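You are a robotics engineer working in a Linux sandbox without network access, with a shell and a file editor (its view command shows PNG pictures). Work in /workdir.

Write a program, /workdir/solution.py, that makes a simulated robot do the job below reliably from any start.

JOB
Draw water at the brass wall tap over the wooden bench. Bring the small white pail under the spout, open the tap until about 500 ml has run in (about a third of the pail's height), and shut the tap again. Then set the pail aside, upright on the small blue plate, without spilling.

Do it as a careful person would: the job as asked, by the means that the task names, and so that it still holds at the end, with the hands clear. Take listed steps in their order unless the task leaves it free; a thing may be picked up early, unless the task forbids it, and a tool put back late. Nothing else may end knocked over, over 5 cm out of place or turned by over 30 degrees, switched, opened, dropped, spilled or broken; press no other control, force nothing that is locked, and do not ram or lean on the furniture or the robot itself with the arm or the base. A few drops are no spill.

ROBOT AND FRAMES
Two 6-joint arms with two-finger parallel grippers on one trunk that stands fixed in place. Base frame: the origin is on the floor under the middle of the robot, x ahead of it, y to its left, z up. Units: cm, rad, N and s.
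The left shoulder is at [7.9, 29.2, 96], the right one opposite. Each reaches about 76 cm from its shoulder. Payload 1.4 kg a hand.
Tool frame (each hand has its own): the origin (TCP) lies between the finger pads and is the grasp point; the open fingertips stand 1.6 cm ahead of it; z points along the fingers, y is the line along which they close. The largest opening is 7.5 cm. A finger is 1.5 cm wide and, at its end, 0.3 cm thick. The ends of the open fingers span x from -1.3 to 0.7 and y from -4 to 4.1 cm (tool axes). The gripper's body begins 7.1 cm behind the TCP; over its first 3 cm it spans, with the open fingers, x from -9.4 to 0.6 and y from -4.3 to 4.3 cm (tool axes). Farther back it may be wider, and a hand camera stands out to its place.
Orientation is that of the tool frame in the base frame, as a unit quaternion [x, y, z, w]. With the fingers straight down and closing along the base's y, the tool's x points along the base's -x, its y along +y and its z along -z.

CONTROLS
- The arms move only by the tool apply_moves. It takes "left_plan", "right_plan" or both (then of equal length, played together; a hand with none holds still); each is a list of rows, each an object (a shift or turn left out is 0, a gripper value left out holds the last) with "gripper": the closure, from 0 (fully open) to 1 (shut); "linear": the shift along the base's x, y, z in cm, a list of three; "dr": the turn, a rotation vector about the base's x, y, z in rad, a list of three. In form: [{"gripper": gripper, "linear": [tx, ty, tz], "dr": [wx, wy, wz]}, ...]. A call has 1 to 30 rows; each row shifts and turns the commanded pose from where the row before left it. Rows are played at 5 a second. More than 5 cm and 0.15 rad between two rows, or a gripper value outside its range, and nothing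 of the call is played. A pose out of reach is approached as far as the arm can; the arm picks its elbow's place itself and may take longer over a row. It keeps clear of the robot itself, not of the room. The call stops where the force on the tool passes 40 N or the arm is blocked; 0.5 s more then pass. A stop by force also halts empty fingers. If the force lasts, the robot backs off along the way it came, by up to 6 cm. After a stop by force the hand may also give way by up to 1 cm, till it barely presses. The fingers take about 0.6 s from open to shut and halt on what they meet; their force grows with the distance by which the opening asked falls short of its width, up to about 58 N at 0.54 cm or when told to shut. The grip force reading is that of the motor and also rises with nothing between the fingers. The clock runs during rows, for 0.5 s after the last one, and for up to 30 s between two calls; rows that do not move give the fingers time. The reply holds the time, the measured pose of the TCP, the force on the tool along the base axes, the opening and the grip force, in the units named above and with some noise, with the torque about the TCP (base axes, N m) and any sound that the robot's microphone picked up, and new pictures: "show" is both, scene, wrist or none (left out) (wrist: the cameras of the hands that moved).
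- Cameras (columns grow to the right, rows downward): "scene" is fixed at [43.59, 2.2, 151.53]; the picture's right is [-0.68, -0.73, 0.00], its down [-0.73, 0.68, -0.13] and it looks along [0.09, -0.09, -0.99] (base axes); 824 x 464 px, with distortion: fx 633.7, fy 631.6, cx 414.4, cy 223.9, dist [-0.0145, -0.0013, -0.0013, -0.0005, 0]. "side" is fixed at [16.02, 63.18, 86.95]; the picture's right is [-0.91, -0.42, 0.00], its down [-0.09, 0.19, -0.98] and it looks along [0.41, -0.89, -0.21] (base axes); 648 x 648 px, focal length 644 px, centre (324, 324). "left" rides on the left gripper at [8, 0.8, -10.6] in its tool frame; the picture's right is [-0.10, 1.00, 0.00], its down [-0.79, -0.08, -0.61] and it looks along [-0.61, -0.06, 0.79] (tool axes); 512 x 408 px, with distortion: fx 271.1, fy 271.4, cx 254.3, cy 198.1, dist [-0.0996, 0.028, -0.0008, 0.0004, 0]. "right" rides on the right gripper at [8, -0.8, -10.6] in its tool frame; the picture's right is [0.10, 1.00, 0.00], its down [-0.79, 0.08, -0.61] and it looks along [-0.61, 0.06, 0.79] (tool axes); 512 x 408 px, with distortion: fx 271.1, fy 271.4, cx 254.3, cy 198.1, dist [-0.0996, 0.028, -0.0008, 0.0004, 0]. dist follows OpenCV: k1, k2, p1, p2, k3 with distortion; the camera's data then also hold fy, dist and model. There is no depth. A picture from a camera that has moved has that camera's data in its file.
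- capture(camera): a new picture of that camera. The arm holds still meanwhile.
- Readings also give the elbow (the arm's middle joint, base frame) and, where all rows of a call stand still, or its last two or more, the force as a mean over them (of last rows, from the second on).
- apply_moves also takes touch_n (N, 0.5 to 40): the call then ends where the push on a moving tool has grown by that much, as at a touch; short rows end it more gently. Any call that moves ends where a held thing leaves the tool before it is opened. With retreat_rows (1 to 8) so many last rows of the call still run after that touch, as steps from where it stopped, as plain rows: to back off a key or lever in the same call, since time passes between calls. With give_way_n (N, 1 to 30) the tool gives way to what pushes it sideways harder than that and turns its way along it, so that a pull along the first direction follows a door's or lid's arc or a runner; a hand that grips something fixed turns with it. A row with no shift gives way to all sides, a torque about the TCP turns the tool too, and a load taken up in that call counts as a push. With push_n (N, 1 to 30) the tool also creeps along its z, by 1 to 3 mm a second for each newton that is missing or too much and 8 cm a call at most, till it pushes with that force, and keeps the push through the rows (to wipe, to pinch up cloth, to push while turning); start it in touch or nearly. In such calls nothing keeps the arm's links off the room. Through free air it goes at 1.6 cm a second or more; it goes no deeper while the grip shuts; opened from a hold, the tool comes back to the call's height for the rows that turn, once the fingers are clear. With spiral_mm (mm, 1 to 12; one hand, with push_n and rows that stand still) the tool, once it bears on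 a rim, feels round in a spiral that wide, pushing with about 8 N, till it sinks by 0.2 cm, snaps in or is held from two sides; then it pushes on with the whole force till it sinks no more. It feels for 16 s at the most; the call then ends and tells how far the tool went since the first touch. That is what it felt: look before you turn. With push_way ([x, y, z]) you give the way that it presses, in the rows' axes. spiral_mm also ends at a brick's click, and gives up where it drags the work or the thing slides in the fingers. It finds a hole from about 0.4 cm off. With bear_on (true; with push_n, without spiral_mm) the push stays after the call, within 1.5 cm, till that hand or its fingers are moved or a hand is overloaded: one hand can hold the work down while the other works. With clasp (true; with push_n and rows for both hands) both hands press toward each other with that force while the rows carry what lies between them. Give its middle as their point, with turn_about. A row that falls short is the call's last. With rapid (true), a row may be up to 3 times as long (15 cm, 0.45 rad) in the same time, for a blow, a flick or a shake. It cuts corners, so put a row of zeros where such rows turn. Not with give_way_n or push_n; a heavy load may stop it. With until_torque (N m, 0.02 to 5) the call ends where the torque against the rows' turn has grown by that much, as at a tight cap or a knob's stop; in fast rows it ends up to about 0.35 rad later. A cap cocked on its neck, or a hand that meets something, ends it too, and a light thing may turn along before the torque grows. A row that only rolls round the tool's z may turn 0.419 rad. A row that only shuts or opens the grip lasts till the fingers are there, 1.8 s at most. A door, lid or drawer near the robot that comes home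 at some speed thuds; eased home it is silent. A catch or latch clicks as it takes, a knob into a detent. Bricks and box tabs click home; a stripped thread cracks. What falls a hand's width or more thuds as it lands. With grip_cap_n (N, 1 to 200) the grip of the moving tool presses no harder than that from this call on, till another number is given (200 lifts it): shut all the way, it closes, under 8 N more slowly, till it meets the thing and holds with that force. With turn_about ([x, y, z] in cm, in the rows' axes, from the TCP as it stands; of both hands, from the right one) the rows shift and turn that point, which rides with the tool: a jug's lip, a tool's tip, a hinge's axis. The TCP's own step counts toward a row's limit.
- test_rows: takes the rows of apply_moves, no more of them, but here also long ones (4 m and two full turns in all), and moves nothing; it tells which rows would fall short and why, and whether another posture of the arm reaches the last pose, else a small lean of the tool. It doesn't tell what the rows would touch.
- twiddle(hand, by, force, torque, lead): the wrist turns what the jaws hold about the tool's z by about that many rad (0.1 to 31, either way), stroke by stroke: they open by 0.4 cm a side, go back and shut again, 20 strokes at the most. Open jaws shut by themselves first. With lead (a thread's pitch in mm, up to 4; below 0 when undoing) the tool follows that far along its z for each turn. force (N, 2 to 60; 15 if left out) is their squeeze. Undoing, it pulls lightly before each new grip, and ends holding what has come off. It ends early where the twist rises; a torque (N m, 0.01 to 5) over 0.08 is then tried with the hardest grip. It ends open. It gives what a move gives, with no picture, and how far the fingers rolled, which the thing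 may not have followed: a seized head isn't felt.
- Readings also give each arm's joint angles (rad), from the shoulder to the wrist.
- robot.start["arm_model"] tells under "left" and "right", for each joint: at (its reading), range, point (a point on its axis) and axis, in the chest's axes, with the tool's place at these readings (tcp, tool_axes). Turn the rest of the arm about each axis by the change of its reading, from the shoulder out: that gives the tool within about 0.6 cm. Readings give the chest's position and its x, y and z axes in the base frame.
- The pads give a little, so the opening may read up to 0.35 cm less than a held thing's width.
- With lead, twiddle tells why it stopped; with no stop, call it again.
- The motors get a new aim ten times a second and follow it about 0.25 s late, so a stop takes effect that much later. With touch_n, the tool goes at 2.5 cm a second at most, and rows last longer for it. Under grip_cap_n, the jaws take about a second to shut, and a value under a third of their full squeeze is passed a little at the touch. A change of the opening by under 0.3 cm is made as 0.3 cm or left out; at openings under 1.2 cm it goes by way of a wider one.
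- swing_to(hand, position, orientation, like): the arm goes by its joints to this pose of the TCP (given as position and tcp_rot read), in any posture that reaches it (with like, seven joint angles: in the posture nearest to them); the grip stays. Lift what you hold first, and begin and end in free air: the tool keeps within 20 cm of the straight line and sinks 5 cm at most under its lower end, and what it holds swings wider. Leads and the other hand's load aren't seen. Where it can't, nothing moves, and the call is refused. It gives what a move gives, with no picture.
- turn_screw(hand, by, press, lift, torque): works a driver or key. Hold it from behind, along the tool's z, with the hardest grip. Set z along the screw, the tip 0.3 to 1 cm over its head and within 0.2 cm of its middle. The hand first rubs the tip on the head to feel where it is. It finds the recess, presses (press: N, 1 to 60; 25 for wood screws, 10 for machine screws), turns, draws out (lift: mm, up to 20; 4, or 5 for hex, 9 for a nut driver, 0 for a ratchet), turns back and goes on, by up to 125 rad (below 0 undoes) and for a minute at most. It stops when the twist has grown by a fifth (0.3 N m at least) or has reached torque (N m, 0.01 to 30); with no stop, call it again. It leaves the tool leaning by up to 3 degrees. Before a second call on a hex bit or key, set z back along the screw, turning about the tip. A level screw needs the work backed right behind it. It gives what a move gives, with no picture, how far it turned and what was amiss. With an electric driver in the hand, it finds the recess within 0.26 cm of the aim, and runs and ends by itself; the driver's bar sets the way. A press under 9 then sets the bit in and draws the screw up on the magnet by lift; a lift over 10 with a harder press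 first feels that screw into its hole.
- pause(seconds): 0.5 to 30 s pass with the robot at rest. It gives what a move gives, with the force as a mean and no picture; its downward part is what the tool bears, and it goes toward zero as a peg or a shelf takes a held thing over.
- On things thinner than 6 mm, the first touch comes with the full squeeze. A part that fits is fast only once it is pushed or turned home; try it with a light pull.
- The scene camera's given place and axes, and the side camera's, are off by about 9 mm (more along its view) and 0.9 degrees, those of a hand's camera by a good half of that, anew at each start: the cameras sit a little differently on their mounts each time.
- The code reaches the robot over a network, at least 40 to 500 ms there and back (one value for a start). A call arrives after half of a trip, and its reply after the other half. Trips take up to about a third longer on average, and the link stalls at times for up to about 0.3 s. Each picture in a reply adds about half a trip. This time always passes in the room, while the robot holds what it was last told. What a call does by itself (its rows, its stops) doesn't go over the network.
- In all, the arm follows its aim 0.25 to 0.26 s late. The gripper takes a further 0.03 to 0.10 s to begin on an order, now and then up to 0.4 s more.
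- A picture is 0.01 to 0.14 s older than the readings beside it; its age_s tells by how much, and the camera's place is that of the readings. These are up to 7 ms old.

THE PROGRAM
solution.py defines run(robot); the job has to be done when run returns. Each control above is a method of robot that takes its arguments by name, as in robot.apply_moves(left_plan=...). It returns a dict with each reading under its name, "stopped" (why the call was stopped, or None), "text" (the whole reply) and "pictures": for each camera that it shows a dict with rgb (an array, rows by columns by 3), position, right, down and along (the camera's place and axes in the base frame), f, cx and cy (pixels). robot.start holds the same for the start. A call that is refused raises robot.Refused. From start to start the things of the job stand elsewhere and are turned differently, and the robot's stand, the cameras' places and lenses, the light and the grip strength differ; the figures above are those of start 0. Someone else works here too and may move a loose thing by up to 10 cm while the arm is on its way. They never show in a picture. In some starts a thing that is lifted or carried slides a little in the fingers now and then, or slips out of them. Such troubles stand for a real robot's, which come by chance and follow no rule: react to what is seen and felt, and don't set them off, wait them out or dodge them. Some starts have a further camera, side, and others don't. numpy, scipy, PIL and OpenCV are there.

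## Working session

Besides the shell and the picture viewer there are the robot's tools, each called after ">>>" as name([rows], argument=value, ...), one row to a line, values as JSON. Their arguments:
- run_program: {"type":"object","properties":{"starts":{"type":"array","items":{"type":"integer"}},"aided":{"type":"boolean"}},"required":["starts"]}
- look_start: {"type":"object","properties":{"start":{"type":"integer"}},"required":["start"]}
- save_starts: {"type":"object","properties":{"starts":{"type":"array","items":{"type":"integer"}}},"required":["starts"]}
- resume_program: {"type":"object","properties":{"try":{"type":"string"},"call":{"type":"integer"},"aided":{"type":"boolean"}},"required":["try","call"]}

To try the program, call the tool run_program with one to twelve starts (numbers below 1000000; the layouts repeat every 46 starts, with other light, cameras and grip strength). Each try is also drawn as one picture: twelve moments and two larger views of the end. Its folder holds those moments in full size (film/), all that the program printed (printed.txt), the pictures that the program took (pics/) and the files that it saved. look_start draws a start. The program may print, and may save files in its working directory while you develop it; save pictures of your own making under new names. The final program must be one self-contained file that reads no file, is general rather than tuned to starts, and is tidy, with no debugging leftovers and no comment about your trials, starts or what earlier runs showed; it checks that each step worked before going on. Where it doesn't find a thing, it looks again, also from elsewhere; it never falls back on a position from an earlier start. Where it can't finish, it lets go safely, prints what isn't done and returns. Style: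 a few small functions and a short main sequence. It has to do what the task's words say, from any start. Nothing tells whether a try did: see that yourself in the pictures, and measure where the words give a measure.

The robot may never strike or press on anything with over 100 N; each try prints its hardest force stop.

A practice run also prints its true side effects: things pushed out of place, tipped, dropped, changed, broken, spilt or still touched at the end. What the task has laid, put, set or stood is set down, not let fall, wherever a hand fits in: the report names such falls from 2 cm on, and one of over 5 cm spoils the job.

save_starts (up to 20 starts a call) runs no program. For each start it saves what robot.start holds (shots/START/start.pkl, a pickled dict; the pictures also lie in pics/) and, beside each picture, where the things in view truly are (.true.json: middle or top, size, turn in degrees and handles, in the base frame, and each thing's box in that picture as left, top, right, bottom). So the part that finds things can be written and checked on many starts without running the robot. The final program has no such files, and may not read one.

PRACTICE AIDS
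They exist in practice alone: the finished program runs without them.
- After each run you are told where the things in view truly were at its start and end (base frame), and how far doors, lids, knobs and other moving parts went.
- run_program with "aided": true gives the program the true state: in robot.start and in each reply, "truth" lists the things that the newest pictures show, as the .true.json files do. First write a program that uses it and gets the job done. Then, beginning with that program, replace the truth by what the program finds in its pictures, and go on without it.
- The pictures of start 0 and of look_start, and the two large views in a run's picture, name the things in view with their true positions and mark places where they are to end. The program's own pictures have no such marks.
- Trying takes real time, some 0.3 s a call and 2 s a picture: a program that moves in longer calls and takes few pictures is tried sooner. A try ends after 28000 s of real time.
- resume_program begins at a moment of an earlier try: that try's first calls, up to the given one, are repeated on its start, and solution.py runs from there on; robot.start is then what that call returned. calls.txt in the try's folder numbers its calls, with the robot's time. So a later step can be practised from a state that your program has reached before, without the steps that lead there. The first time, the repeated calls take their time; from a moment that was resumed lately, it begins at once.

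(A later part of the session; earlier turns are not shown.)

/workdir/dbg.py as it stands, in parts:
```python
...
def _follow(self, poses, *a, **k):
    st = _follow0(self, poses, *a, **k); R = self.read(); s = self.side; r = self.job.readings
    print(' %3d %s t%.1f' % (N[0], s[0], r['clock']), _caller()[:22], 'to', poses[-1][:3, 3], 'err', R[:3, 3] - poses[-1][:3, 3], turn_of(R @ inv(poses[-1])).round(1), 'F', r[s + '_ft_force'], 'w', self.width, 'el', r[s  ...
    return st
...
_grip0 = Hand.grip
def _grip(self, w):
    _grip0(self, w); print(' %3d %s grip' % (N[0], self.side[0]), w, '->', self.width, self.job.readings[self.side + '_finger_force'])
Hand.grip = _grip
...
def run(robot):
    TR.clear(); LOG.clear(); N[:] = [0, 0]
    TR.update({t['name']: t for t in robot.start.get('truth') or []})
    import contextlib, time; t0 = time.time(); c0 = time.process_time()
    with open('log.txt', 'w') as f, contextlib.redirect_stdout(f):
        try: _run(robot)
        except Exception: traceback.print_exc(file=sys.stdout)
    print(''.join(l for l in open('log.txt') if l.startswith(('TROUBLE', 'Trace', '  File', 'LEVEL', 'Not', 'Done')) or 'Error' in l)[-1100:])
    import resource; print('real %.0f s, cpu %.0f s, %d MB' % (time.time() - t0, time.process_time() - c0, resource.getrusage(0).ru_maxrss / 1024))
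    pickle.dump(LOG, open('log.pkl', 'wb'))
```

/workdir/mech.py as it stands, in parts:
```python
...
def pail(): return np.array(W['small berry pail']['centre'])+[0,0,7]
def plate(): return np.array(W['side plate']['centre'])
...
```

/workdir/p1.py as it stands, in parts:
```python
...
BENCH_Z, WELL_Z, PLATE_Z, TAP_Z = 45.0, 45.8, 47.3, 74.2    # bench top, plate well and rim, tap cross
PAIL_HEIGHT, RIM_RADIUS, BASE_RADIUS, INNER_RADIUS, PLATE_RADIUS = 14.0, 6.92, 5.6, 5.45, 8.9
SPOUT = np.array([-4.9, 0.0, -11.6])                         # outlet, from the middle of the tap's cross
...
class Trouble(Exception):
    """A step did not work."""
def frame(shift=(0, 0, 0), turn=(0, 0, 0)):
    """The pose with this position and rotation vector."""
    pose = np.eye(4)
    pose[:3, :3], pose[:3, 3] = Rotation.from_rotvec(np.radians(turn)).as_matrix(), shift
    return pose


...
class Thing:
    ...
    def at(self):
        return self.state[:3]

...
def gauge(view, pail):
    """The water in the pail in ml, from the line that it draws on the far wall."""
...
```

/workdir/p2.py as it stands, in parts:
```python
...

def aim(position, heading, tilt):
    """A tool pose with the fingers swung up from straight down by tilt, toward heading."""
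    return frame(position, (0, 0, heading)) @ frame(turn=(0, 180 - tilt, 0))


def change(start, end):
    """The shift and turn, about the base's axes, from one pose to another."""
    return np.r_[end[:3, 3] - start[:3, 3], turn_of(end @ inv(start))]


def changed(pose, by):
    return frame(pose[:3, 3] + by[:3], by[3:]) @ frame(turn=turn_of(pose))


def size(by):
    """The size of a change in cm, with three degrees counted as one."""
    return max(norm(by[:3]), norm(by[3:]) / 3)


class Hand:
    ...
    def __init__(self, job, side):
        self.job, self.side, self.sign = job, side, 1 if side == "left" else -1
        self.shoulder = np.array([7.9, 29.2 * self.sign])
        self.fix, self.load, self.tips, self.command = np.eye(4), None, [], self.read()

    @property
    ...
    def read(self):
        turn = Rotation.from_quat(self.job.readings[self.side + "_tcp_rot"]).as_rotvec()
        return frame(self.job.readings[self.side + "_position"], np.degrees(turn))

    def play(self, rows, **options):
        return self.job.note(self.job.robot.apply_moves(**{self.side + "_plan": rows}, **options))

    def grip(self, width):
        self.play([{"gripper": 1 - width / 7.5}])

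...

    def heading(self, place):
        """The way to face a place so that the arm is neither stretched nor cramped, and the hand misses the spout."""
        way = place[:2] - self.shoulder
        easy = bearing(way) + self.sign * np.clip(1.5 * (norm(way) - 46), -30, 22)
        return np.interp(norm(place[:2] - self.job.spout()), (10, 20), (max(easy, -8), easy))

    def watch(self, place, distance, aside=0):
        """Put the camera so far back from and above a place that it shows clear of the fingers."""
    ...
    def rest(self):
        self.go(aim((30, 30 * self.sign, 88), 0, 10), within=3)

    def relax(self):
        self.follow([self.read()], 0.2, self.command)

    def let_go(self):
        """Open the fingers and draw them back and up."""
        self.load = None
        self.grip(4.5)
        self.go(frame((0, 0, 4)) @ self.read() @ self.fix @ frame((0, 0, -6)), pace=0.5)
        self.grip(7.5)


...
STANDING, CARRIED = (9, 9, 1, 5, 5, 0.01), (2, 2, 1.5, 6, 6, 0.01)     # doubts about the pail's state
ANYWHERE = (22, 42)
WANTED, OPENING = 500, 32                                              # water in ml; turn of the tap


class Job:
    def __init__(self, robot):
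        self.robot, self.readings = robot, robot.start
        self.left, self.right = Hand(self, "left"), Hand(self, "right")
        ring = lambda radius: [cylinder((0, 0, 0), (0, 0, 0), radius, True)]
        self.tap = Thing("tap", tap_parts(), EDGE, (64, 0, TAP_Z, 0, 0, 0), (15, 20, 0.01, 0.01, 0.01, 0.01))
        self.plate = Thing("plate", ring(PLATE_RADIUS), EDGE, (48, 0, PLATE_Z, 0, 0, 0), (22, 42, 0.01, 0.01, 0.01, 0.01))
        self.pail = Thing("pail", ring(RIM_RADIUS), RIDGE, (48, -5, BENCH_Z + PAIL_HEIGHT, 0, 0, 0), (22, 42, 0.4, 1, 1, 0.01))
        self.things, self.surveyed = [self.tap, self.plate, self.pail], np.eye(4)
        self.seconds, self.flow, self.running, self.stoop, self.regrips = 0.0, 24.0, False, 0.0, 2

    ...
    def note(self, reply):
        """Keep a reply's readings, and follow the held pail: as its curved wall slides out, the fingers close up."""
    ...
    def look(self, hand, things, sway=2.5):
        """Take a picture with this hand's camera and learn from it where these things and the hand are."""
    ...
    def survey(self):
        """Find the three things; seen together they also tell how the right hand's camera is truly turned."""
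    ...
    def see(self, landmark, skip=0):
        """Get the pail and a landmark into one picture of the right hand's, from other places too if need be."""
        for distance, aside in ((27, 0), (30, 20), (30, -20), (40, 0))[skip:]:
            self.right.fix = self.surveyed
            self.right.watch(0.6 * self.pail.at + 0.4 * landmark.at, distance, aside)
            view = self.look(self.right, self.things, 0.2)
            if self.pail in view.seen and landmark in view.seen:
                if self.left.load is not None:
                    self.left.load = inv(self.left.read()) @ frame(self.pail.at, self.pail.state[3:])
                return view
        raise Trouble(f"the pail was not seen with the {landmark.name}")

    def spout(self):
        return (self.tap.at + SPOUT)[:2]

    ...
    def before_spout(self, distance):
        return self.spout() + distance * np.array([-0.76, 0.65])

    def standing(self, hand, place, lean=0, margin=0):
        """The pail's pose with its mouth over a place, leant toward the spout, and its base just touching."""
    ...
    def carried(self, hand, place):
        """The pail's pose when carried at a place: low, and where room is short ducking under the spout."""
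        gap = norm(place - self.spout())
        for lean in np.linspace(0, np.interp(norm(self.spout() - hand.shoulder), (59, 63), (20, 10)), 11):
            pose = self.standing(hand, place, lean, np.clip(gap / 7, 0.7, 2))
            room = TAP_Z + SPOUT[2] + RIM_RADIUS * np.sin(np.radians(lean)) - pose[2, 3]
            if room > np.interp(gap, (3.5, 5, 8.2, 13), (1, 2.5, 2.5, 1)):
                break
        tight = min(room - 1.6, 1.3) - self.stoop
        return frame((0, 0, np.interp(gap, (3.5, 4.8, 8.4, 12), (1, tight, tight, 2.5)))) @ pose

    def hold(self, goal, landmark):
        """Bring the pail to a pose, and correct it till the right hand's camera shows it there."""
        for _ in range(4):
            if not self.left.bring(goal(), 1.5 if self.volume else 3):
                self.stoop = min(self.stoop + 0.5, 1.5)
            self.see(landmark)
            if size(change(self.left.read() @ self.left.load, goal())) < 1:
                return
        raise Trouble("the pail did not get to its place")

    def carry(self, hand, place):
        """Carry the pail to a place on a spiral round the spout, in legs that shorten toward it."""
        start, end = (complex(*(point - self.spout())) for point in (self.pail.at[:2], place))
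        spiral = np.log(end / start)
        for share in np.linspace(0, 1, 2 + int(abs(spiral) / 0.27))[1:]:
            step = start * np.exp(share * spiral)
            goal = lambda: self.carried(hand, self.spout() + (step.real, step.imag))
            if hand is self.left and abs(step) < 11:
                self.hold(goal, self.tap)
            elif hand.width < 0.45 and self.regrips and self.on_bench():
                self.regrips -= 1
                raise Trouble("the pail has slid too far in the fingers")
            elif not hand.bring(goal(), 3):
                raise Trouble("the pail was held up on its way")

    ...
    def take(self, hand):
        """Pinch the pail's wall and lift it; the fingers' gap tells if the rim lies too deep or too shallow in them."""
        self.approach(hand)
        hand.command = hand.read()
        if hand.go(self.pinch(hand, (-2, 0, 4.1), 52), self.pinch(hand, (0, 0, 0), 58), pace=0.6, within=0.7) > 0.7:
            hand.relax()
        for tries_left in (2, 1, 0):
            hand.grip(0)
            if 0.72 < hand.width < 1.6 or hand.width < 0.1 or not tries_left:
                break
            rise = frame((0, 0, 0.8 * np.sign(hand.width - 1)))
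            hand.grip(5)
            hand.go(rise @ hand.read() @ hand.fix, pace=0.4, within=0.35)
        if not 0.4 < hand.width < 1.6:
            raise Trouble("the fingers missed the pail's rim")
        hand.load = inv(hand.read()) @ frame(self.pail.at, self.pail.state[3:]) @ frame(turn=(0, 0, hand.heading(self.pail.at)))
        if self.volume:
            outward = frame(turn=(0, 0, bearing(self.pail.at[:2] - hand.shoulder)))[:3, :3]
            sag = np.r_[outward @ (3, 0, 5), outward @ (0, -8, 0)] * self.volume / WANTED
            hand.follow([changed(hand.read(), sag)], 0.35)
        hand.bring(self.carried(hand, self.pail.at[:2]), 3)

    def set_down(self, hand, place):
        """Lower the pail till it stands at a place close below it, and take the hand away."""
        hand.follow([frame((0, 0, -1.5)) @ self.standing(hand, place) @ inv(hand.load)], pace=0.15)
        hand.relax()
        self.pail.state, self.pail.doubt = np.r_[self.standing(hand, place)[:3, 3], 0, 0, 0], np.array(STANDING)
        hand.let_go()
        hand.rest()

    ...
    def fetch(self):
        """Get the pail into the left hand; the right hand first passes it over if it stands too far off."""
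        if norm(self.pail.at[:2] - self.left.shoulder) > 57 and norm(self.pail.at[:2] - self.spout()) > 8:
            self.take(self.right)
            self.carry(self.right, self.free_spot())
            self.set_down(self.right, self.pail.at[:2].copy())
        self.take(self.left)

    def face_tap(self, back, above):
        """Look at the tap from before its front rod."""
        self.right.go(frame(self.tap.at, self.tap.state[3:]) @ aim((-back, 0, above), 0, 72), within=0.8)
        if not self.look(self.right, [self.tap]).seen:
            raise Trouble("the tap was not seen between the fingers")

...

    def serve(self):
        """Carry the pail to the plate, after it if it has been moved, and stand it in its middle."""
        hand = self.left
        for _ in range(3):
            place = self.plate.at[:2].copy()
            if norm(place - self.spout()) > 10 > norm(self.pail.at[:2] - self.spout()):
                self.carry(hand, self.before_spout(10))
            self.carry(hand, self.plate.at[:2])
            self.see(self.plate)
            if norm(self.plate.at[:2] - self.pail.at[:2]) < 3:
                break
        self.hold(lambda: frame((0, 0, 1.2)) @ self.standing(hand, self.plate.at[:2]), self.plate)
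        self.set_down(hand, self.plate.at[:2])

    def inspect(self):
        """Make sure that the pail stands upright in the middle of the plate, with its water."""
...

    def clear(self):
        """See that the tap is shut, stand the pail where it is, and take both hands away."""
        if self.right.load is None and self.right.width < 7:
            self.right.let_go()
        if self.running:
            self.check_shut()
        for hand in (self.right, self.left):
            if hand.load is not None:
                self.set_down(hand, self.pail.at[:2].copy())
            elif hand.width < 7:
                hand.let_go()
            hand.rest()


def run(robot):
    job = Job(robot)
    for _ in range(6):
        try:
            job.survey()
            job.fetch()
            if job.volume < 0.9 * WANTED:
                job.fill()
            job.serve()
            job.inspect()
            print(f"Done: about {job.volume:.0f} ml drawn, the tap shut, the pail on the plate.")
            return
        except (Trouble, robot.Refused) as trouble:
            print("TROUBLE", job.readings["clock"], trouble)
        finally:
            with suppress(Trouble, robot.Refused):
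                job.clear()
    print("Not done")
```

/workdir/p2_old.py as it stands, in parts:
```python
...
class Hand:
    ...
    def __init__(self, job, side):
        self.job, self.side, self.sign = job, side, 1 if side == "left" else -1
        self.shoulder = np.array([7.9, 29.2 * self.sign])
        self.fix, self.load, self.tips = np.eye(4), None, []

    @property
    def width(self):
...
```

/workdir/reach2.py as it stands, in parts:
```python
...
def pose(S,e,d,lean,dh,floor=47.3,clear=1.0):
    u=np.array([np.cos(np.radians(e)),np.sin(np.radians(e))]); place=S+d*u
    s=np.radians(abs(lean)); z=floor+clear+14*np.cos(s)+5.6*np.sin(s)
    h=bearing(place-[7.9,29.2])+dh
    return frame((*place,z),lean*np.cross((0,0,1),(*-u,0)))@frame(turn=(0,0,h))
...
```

```bash
cd /workdir && cp p2.py p2_v37.py && python - <<'E'
import re
s=open('p2.py').read()
def rep(a,b,n=1):
    global s
    assert s.count(a)==n,(a,s.count(a))
    s=s.replace(a,b)
def between(a,b,new):
    global s
    i=s.index(a); j=s.index(b,i)
    s=s[:i]+new+s[j:]

rep('''        self.fix, self.load, self.tips, self.command = np.eye(4), None, [], self.read()
''','''        self.fix, self.load, self.tips = np.eye(4), None, []
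        self.command, self.slack = self.read(), np.zeros(6)
''')
between('    def grip(self, width):','    def heading(','''    def grip(self, width, force=200):
        self.play([{"gripper": 1 - width / 7.5}], grip_cap_n=force)

    def follow(self, poses, pace=1.0, start=None):
        """Move the command as from start (else the pose as read) through these poses, easing in and out.

        A laden arm that comes to rest over LEAD behind its command counts as blocked. So the command then drops back
        by some slack, too little to undo the joints' friction, and takes that slack up again in the next move.
        """
        before, lead = self.read(), change(self.read(), self.command)
        start = before if start is None else start
        way = np.array([change(start, pose) for pose in [start, *poses]])
        legs = np.diff(way, axis=0)
        effort = np.r_[0, np.cumsum(np.maximum(norm(legs[:, :3], axis=1) / 2.8, norm(legs[:, 3:], axis=1) / 5))]
        share = (1 - np.cos(np.linspace(0, np.pi, int(min(effort[-1] / pace + size(self.slack) / 2 + 3.5, 27))))) / 2
        way = np.transpose([np.interp(min(effort[-1], 26) * share, effort, column) for column in way.T])
        way, self.slack = way + np.outer(share, self.slack), np.zeros(6)
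        worst = max((change(pose, changed(self.command, way[-1])) for pose in (before, poses[-1])), key=lambda by: norm(by[:3]))
        if self.load is not None and norm(worst[:3]) > LEAD:
            self.slack = worst * (1 - LEAD / norm(worst[:3]))
            way = np.r_[way, way[-1] - np.outer((0, 0, 0.5, 1), self.slack)]
        turns = Rotation.from_rotvec(np.radians(way[:, 3:]))
        rows = zip(np.diff(way[:, :3], axis=0).tolist(), (turns[1:] * turns[:-1].inv()).as_rotvec().tolist())
        stopped = self.play([{"linear": shift, "dr": turn} for shift, turn in rows])["stopped"]
        self.command, self.slack = (self.read(), lead) if stopped else (changed(self.command, way[-1]), self.slack)
        return stopped

    def relax(self, pose=None):
        """Stop straining: take the command back to a pose, else to where the hand is."""
        self.slack = np.zeros(6)
        self.follow([self.read() if pose is None else pose], 0.25, self.command)

    def go(self, *poses, point=None, pace=1.0, within=1.5):
        """Take a point of the hand through these true poses, make up for the arm's lag, and tell what is left."""
        poses = [pose @ inv(self.fix if point is None else point) for pose in poses]
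        for _ in range(3):
            stopped = self.follow(poses, pace)
            if stopped:
                raise Trouble(f"the {self.side} arm stopped: {stopped}")
            poses, miss = poses[-1:], size(change(self.read(), poses[-1]))
            if miss < within:
                break
        return miss

    def bring(self, pose, stride):
        """Take the held pail to a pose in strides short enough for the soft arm; back off if it is held up."""
        start = self.read() @ self.load
        way = change(start, pose)
        for share in np.linspace(0, 1, 2 + int(size(way) / stride))[1:]:
            if self.width < 0.1:
                raise Trouble("the pail slipped out of the fingers")
            command = self.command
            if self.go(changed(start, share * way), point=self.load, pace=0.35, within=0.6) > 1.2:
                self.relax(command)
                return False
        return True

''')
rep('''    def relax(self):
        self.follow([self.read()], 0.2, self.command)

''','')
rep('''def aim(position''','''LEAD = 7.6


def aim(position''')
rep('''WANTED, OPENING = 500, 32                                              # water in ml; turn of the tap
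''','''WANTED, OPENING, FLOW = 495, 32, 23.2                                  # water in ml; turn of the tap; ml/s expected there
''')
rep('0.0, 24.0, False','0.0, FLOW, False')
rep('''                    self.left.load = inv(self.left.read()) @ frame(self.pail.at, self.pail.state[3:])
''','''                    slid = change(self.left.load, inv(self.left.read()) @ frame(self.pail.at, self.pail.state[3:]))
                    self.left.load = changed(self.left.load, slid * (0.6 if size(slid) < 2 else 1))
''')
between('''            room = TAP_Z''','    def hold(','''            room = HEADROOM + RIM_RADIUS * np.sin(np.radians(lean)) - pose[2, 3]
            if room > np.interp(gap, (3.5, 5, 8.2, 13), (-0.6, 1.4, 1.4, -0.6)):
                break
        tight = min(room / 2 - 0.15, 1) - self.stoop
        return frame((0, 0, np.interp(gap, (3.5, 4.8, 8.4, 12), (1, tight, tight, 2.5)))) @ pose

''')
rep('(59, 63), (20, 10)), 11)','(59, 63), (22, 13)), 12)')
rep('''ANYWHERE = (22, 42)
''','''ANYWHERE = (22, 42)
HEADROOM = 61.0                                                        # the highest that the rim passes under the spout
''')
rep('''                self.regrips -= 1
''','''                self.regrips -= 1
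                self.set_down(hand, self.pail.at[:2].copy())
''')
rep('''        hand.command = hand.read()
''','''        if size(change(hand.read(), hand.command)) > 2.5:
            hand.command = hand.read()
''')
between('    def face_tap(','    def serve(','''    def grasp_tap(self):
        """Pinch the end of the tap's front rod, so lightly that it can shift in the fingers."""
        hand, cross = self.right, frame(self.tap.at, self.tap.state[3:])
        hand.grip(4.5)
        for back, above in ((11, 1), (7, 0.5)):
            hand.go(cross @ aim((-back, 0, above), 0, 72), within=0.8)
            if not self.look(hand, [self.tap]).seen:
                raise Trouble("the tap was not seen between the fingers")
        hand.go(frame(self.tap.at, self.tap.state[3:]) @ aim((-3.4, 0, 0.2), 0, 72), pace=0.4, within=0.3)
        hand.grip(0, 15)
        if not 0.6 < hand.width < 1.5:
            raise Trouble("the fingers missed the tap")

    def work_tap(self, seconds):
        """Let the water run for so long, press the tap shut against its stop and let go."""
        self.grasp_tap()
        hand, angle, held = self.right, self.tap.state[5], self.right.read()
        axis = (held @ inv(held @ hand.fix) @ frame(self.tap.at))[:3, 3]
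        swing = lambda to: frame(axis, (0, 0, to - angle)) @ frame(-axis) @ held
        self.running, opening, began = True, OPENING if seconds else angle, self.readings["clock"]
        left_over = lambda: began + seconds - self.readings["clock"]
        stopped = hand.follow([swing(to) for to in np.linspace(angle, opening, 5)[1:]])
        hand.play([{"linear": [0, 0, 0]}], show="wrist")  # DEBUG
        while left_over() > 0.4 and self.left.width > 0.1 and not stopped:
            self.note(self.robot.pause(seconds=float(np.clip(left_over() - 0.3, 0.5, 1.2))))
        self.seconds += seconds - left_over() if seconds else 0
        closing = [swing(to) for to in np.linspace(opening, 0, 5)[1:]] + [frame((0, 1.2, 0)) @ swing(-6)]
        for _ in range(3):
            stopped = hand.follow(closing, start=None if stopped else swing(opening))
            if not stopped:
                break
        hand.follow([swing(-2)], start=closing[-1])
        self.tap.state[5] = 0
        hand.let_go()

    def check_shut(self):
        """See from above how the tap's cross stands, and shut the tap again till it is back in its place."""
        for _ in range(3):
            self.right.fix = self.surveyed
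            self.right.watch(self.tap.at + 0.75 * SPOUT, 27)
            self.tap.doubt[5] = 20
            seen = self.look(self.right, self.things, 0.2).seen
            self.tap.doubt[5] = 0.01
            print("LEVEL head %.1f" % self.tap.state[5])  # DEBUG
            if self.tap in seen and self.tap.state[5] < 4:
                self.tap.state[5], self.running = 0, False
                return
            self.work_tap(0)
        raise Trouble("the tap did not shut")

    def measure(self, landmark):
        """Correct the tap's flow by the water line: in part where the time bears it out, wholly where two views do."""
        amounts = []
        for skip in range(3):
            view = self.see(landmark, skip)
            amount, upright = gauge(view, self.pail), norm(self.pail.state[3:5]) < 7
            print("LEVEL %.1f s, timed %.0f, gauge %.0f (%.3f) %s" % (self.seconds, self.volume, amount, view.water[0], upright))  # DEBUG
            if abs(amount - self.volume) < 0.3 * self.volume:
                self.flow += (amount / self.seconds - self.flow) * (0.5 if upright else 0.15)
                return
            if any(abs(amount - other) < 0.1 * other for other in amounts):
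                self.flow = amount / self.seconds
                return
            amounts.append(amount)
        print("The water line is unclear; going by the time that the tap ran.")

    def fill(self):
        """Hold the pail under the spout, leant clear of the right hand, and draw in goes, measuring after each."""
        hand, place = self.left, self.before_spout(3.5)
        if norm(self.pail.at[:2] - self.spout()) > 10:
            self.carry(hand, self.before_spout(10))
        self.carry(hand, place)
        for _ in range(4):
            self.hold(lambda: frame((0, 0, 1.6)) @ self.standing(hand, self.before_spout(3.2), -14, 1), self.tap)
            self.work_tap(min(WANTED - self.volume, 280) / self.flow)
            self.check_shut()
            if self.volume > 0.8 * WANTED:
                self.hold(lambda: self.carried(hand, place), self.tap)
            self.measure(self.tap)
            if self.volume > 0.9 * WANTED:
                return
        raise Trouble("the water did not rise in the pail")

''')
between('    def clear(','def run(','''    def secure(self):
        """Free each hand but a left one that holds the pail, and see that the tap is shut."""
        for hand in (self.right, self.left):
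            if hand.width < 0.1 or hand.load is None and hand.width < 7:
                hand.let_go()
        if self.right.load is not None:
            self.set_down(self.right, self.pail.at[:2].copy())
        if self.running:
            self.check_shut()

    def work(self):
        """Do what is left of the job."""
        self.secure()
        if self.left.load is None:
            self.survey()
            self.fetch()
        if self.volume < 0.88 * WANTED:
            self.fill()
        self.serve()
        self.inspect()

    def leave(self):
        """Stand the pail where it is, if it is still held, and take both hands away."""
        if self.left.load is not None:
            self.set_down(self.left, self.pail.at[:2].copy())
        self.left.rest()
        self.right.rest()


''')
s=s[:s.index('def run(')]+'''def run(robot):
    job, done = Job(robot), False
    for _ in range(8):
        try:
            job.work()
            done = True
            break
        except (Trouble, robot.Refused) as trouble:
            print("TROUBLE", job.readings["clock"], trouble)
    for step in (job.secure, job.leave):
        with suppress(Trouble, robot.Refused):
            step()
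    print(f"About {job.volume:.0f} ml drawn; the tap", "may not be shut;" if job.running else "is shut;",
          "the pail stands on the plate." if done else "NOT DONE: the filled pail is not standing on the plate.")
'''
open('p2.py','w').write(s)
d=open('dbg.py').read()
d=d.replace('''def _grip(self, w):
    _grip0(self, w);''','''def _grip(self, w, *a):
    _grip0(self, w, *a);''').replace("'Not', 'Done'","'About', 'The water'").replace("'lag', change(R, self.command).round(1))","'lag', change(R, self.command).round(1), 'slack %.1f' % norm(self.slack[:3]) if self.slack.any() else '')")
open('dbg.py','w').write(d)
E
cat p1.py p2.py > sol_dev.py; cat p1.py p2.py dbg.py > solution.py; python plan.py 2>&1 | sort -t'd' -k2 | cut -c1-170 | awk '$0~/min el/' | sort -k1 -n | head -50
```

```text
0 [69.1  0. ] plate d4.7 dir134 legs 5 6 2 min el 1.04 min clr 5.3 leans [11, 13, 11, 1, 0, 14, 0, 0, 0]
1 [59.1  0. ] plate d24.2 dir118 legs 7 6 8 min el 1.59 min clr 5.0 leans [6, 0, 0, 0, 0, 14, 0, 0, 0, 0, 6, 0, 0, 0, 0]
2 [59.1 -5. ] plate d15.1 dir140 legs 6 6 6 min el 1.38 min clr 4.9 leans [16, 22, 22, 8, 0, 14, 0, 8, 22, 22, 16, 2, 0]
3 [69.1  0. ] plate d20.5 dir168 legs 6 6 8 min el 0.97 min clr 5.0 leans [12, 13, 11, 0, 0, 14, 0, 0, 11, 13, 12, 2, 0, 0, 0]
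4 [69.1  0. ] plate d9.7 dir126 legs 5 6 4 min el 0.93 min clr 5.0 leans [11, 13, 13, 13, 0, 14, 0, 13, 13, 11, 2]
5 [64.1  0. ] plate d5.4 dir143 legs 6 6 2 min el 1.37 min clr 5.2 leans [10, 14, 10, 2, 0, 14, 0, 2, 6]
6 [64.1  5. ] plate d13.6 dir150 legs 6 6 6 min el 1.39 min clr 4.8 leans [16, 22, 22, 14, 0, 14, 0, 14, 22, 22, 16, 6, 0]
7 [59.1  5. ] plate d17.4 dir-166 legs 4 6 9 min el 1.67 min clr 5.0 leans [14, 18, 16, 10, 0, 14, 0, 10, 16, 18, 14, 10, 0, 0, 0, 0]
8 [64.1  5. ] plate d18.2 dir126 legs 7 6 7 min el 1.42 min clr 5.2 leans [18, 22, 14, 8, 0, 14, 0, 8, 14, 22, 18, 2, 0, 0]
9 [64.1  5. ] plate d17.8 dir140 legs 7 6 7 min el 1.42 min clr 5.4 leans [18, 16, 12, 6, 0, 14, 0, 6, 12, 16, 18, 2, 0, 0]
10 [64.1  0. ] plate d10.1 dir150 legs 6 6 5 min el 1.27 min clr 4.6 leans [10, 14, 16, 16, 0, 14, 0, 16, 16, 14, 10, 0]
11 [64.1  0. ] plate d15.8 dir-169 legs 4 6 8 min el 1.29 min clr 4.9 leans [16, 22, 20, 12, 0, 14, 0, 12, 20, 22, 16, 12, 0, 0, 0]
12 [64.1  5. ] plate d24.6 dir131 legs 6 6 8 min el 1.42 min clr 5.0 leans [6, 8, 0, 0, 0, 14, 0, 0, 0, 8, 6, 0, 0, 0, 0]
14 [64.1  5. ] plate d9.8 dir160 legs 7 6 5 min el 1.37 min clr 4.3 leans [14, 20, 20, 18, 0, 14, 0, 16, 18, 14, 10, 2]
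16 [69.1  5. ] plate d18.3 dir167 legs 6 6 7 min el 1.14 min clr 5.4 leans [17, 17, 15, 8, 0, 14, 0, 8, 15, 17, 17, 2, 0, 0]
17 [59.1  5. ] plate d23.2 dir143 legs 8 6 8 min el 1.67 min clr 5.0 leans [6, 10, 0, 0, 0, 14, 0, 0, 0, 10, 6, 0, 0, 0, 0]
18 [64.1  5. ] plate d6.8 dir163 legs 7 6 3 min el 1.45 min clr 4.9 leans [14, 18, 16, 12, 0, 14, 0, 8, 8, 6]
19 [69.1  0. ] plate d20.6 dir134 legs 5 6 7 min el 0.97 min clr 5.0 leans [8, 12, 9, 0, 0, 14, 0, 0, 9, 12, 8, 0, 0, 0]
20 [59.1  0. ] plate d14.4 dir141 legs 6 6 6 min el 1.55 min clr 4.9 leans [14, 22, 22, 8, 0, 14, 0, 8, 22, 22, 14, 4, 0]
21 [69.1  0. ] plate d25.0 dir140 legs 5 6 8 min el 0.97 min clr 5.0 leans [5, 0, 0, 0, 0, 14, 0, 0, 0, 0, 5, 0, 0, 0, 0]
23 [64.1  0. ] plate d15.3 dir150 legs 6 6 6 min el 1.25 min clr 4.9 leans [18, 22, 22, 10, 0, 14, 0, 10, 22, 22, 18, 0, 0]
24 [64.1  0. ] plate d6.5 dir148 legs 6 6 3 min el 1.37 min clr 5.1 leans [10, 14, 10, 6, 0, 14, 0, 6, 8, 6]
26 [64.1 -5. ] plate d19.1 dir153 legs 6 6 7 min el 1.19 min clr 5.3 leans [16, 16, 12, 7, 0, 14, 0, 7, 12, 16, 16, 0, 0, 0]
27 [64.1  0. ] plate d18.7 dir150 legs 6 6 7 min el 1.33 min clr 5.4 leans [18, 20, 12, 6, 0, 14, 0, 6, 12, 20, 18, 0, 0, 0]
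28 [64.1  0. ] plate d13.0 dir172 legs 6 6 7 min el 1.23 min clr 4.2 leans [18, 22, 22, 18, 0, 14, 0, 18, 22, 22, 18, 12, 4, 0]
29 [59.1  0. ] plate d7.9 dir-167 legs 7 6 5 min el 1.50 min clr 3.9 leans [18, 22, 22, 18, 0, 14, 0, 12, 20, 16, 12, 8]
30 [59.1 -5. ] plate d14.9 dir176 legs 4 6 7 min el 1.38 min clr 4.8 leans [18, 22, 22, 14, 0, 14, 0, 14, 22, 22, 18, 10, 0, 0]
31 [64.1  5. ] plate d10.5 dir136 legs 6 6 5 min el 1.40 min clr 4.6 leans [4, 12, 16, 16, 0, 14, 0, 16, 16, 12, 4, 0]
32 [59.1  0. ] plate d10.2 dir144 legs 6 6 5 min el 1.56 min clr 4.6 leans [4, 12, 16, 16, 0, 14, 0, 16, 16, 12, 4, 0]
33 [64.1 -5. ] plate d10.6 dir140 legs 5 6 5 min el 1.07 min clr 4.6 leans [3, 12, 16, 16, 0, 14, 0, 16, 16, 12, 3, 0]
34 [64.1 -5. ] plate d12.1 dir159 legs 4 6 6 min el 1.07 min clr 4.5 leans [15, 16, 16, 16, 0, 14, 0, 16, 16, 16, 15, 7, 0]
35 [64.1  0. ] plate d27.8 dir137 legs 6 6 8 min el 1.32 min clr 5.0 leans [0, 0, 0, 0, 0, 14, 0, 0, 0, 0, 0, 0, 0, 0, 0]
36 [59.1  0. ] plate d7.7 dir-153 legs 7 6 6 min el 1.51 min clr 3.2 leans [18, 22, 22, 18, 0, 14, 0, 10, 18, 20, 18, 12, 8]
37 [64.1 -5. ] plate d17.5 dir136 legs 5 6 7 min el 1.19 min clr 5.3 leans [16, 16, 12, 7, 0, 14, 0, 7, 12, 16, 16, 4, 0, 0]
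38 [59.1  0. ] plate d14.3 dir141 legs 7 6 6 min el 1.55 min clr 4.9 leans [14, 22, 22, 8, 0, 14, 0, 8, 22, 22, 14, 6, 0]
39 [64.1  0. ] plate d21.4 dir144 legs 6 6 7 min el 1.32 min clr 5.0 leans [8, 10, 10, 0, 0, 14, 0, 0, 10, 10, 8, 0, 0, 0]
41 [69.1  0. ] plate d14.4 dir137 legs 5 6 6 min el 1.00 min clr 5.1 leans [13, 13, 13, 8, 0, 14, 0, 8, 13, 13, 13, 5, 0]
42 [64.1  5. ] plate d14.0 dir115 legs 7 6 7 min el 1.39 min clr 4.6 leans [18, 22, 22, 16, 0, 14, 0, 16, 22, 22, 18, 10, 0, 0]
43 [64.1  0. ] plate d17.2 dir139 legs 6 6 7 min el 1.33 min clr 5.4 leans [18, 22, 12, 6, 0, 14, 0, 6, 12, 22, 18, 4, 0, 0]
44 [69.1  5. ] plate d14.4 dir141 legs 6 6 6 min el 1.14 min clr 5.1 leans [14, 17, 17, 8, 0, 14, 0, 8, 17, 17, 14, 5, 0]
45 [59.1  0. ] plate d13.6 dir-162 legs 4 6 8 min el 1.55 min clr 4.6 leans [16, 22, 22, 16, 0, 14, 0, 16, 22, 22, 16, 14, 8, 0, 0]
```

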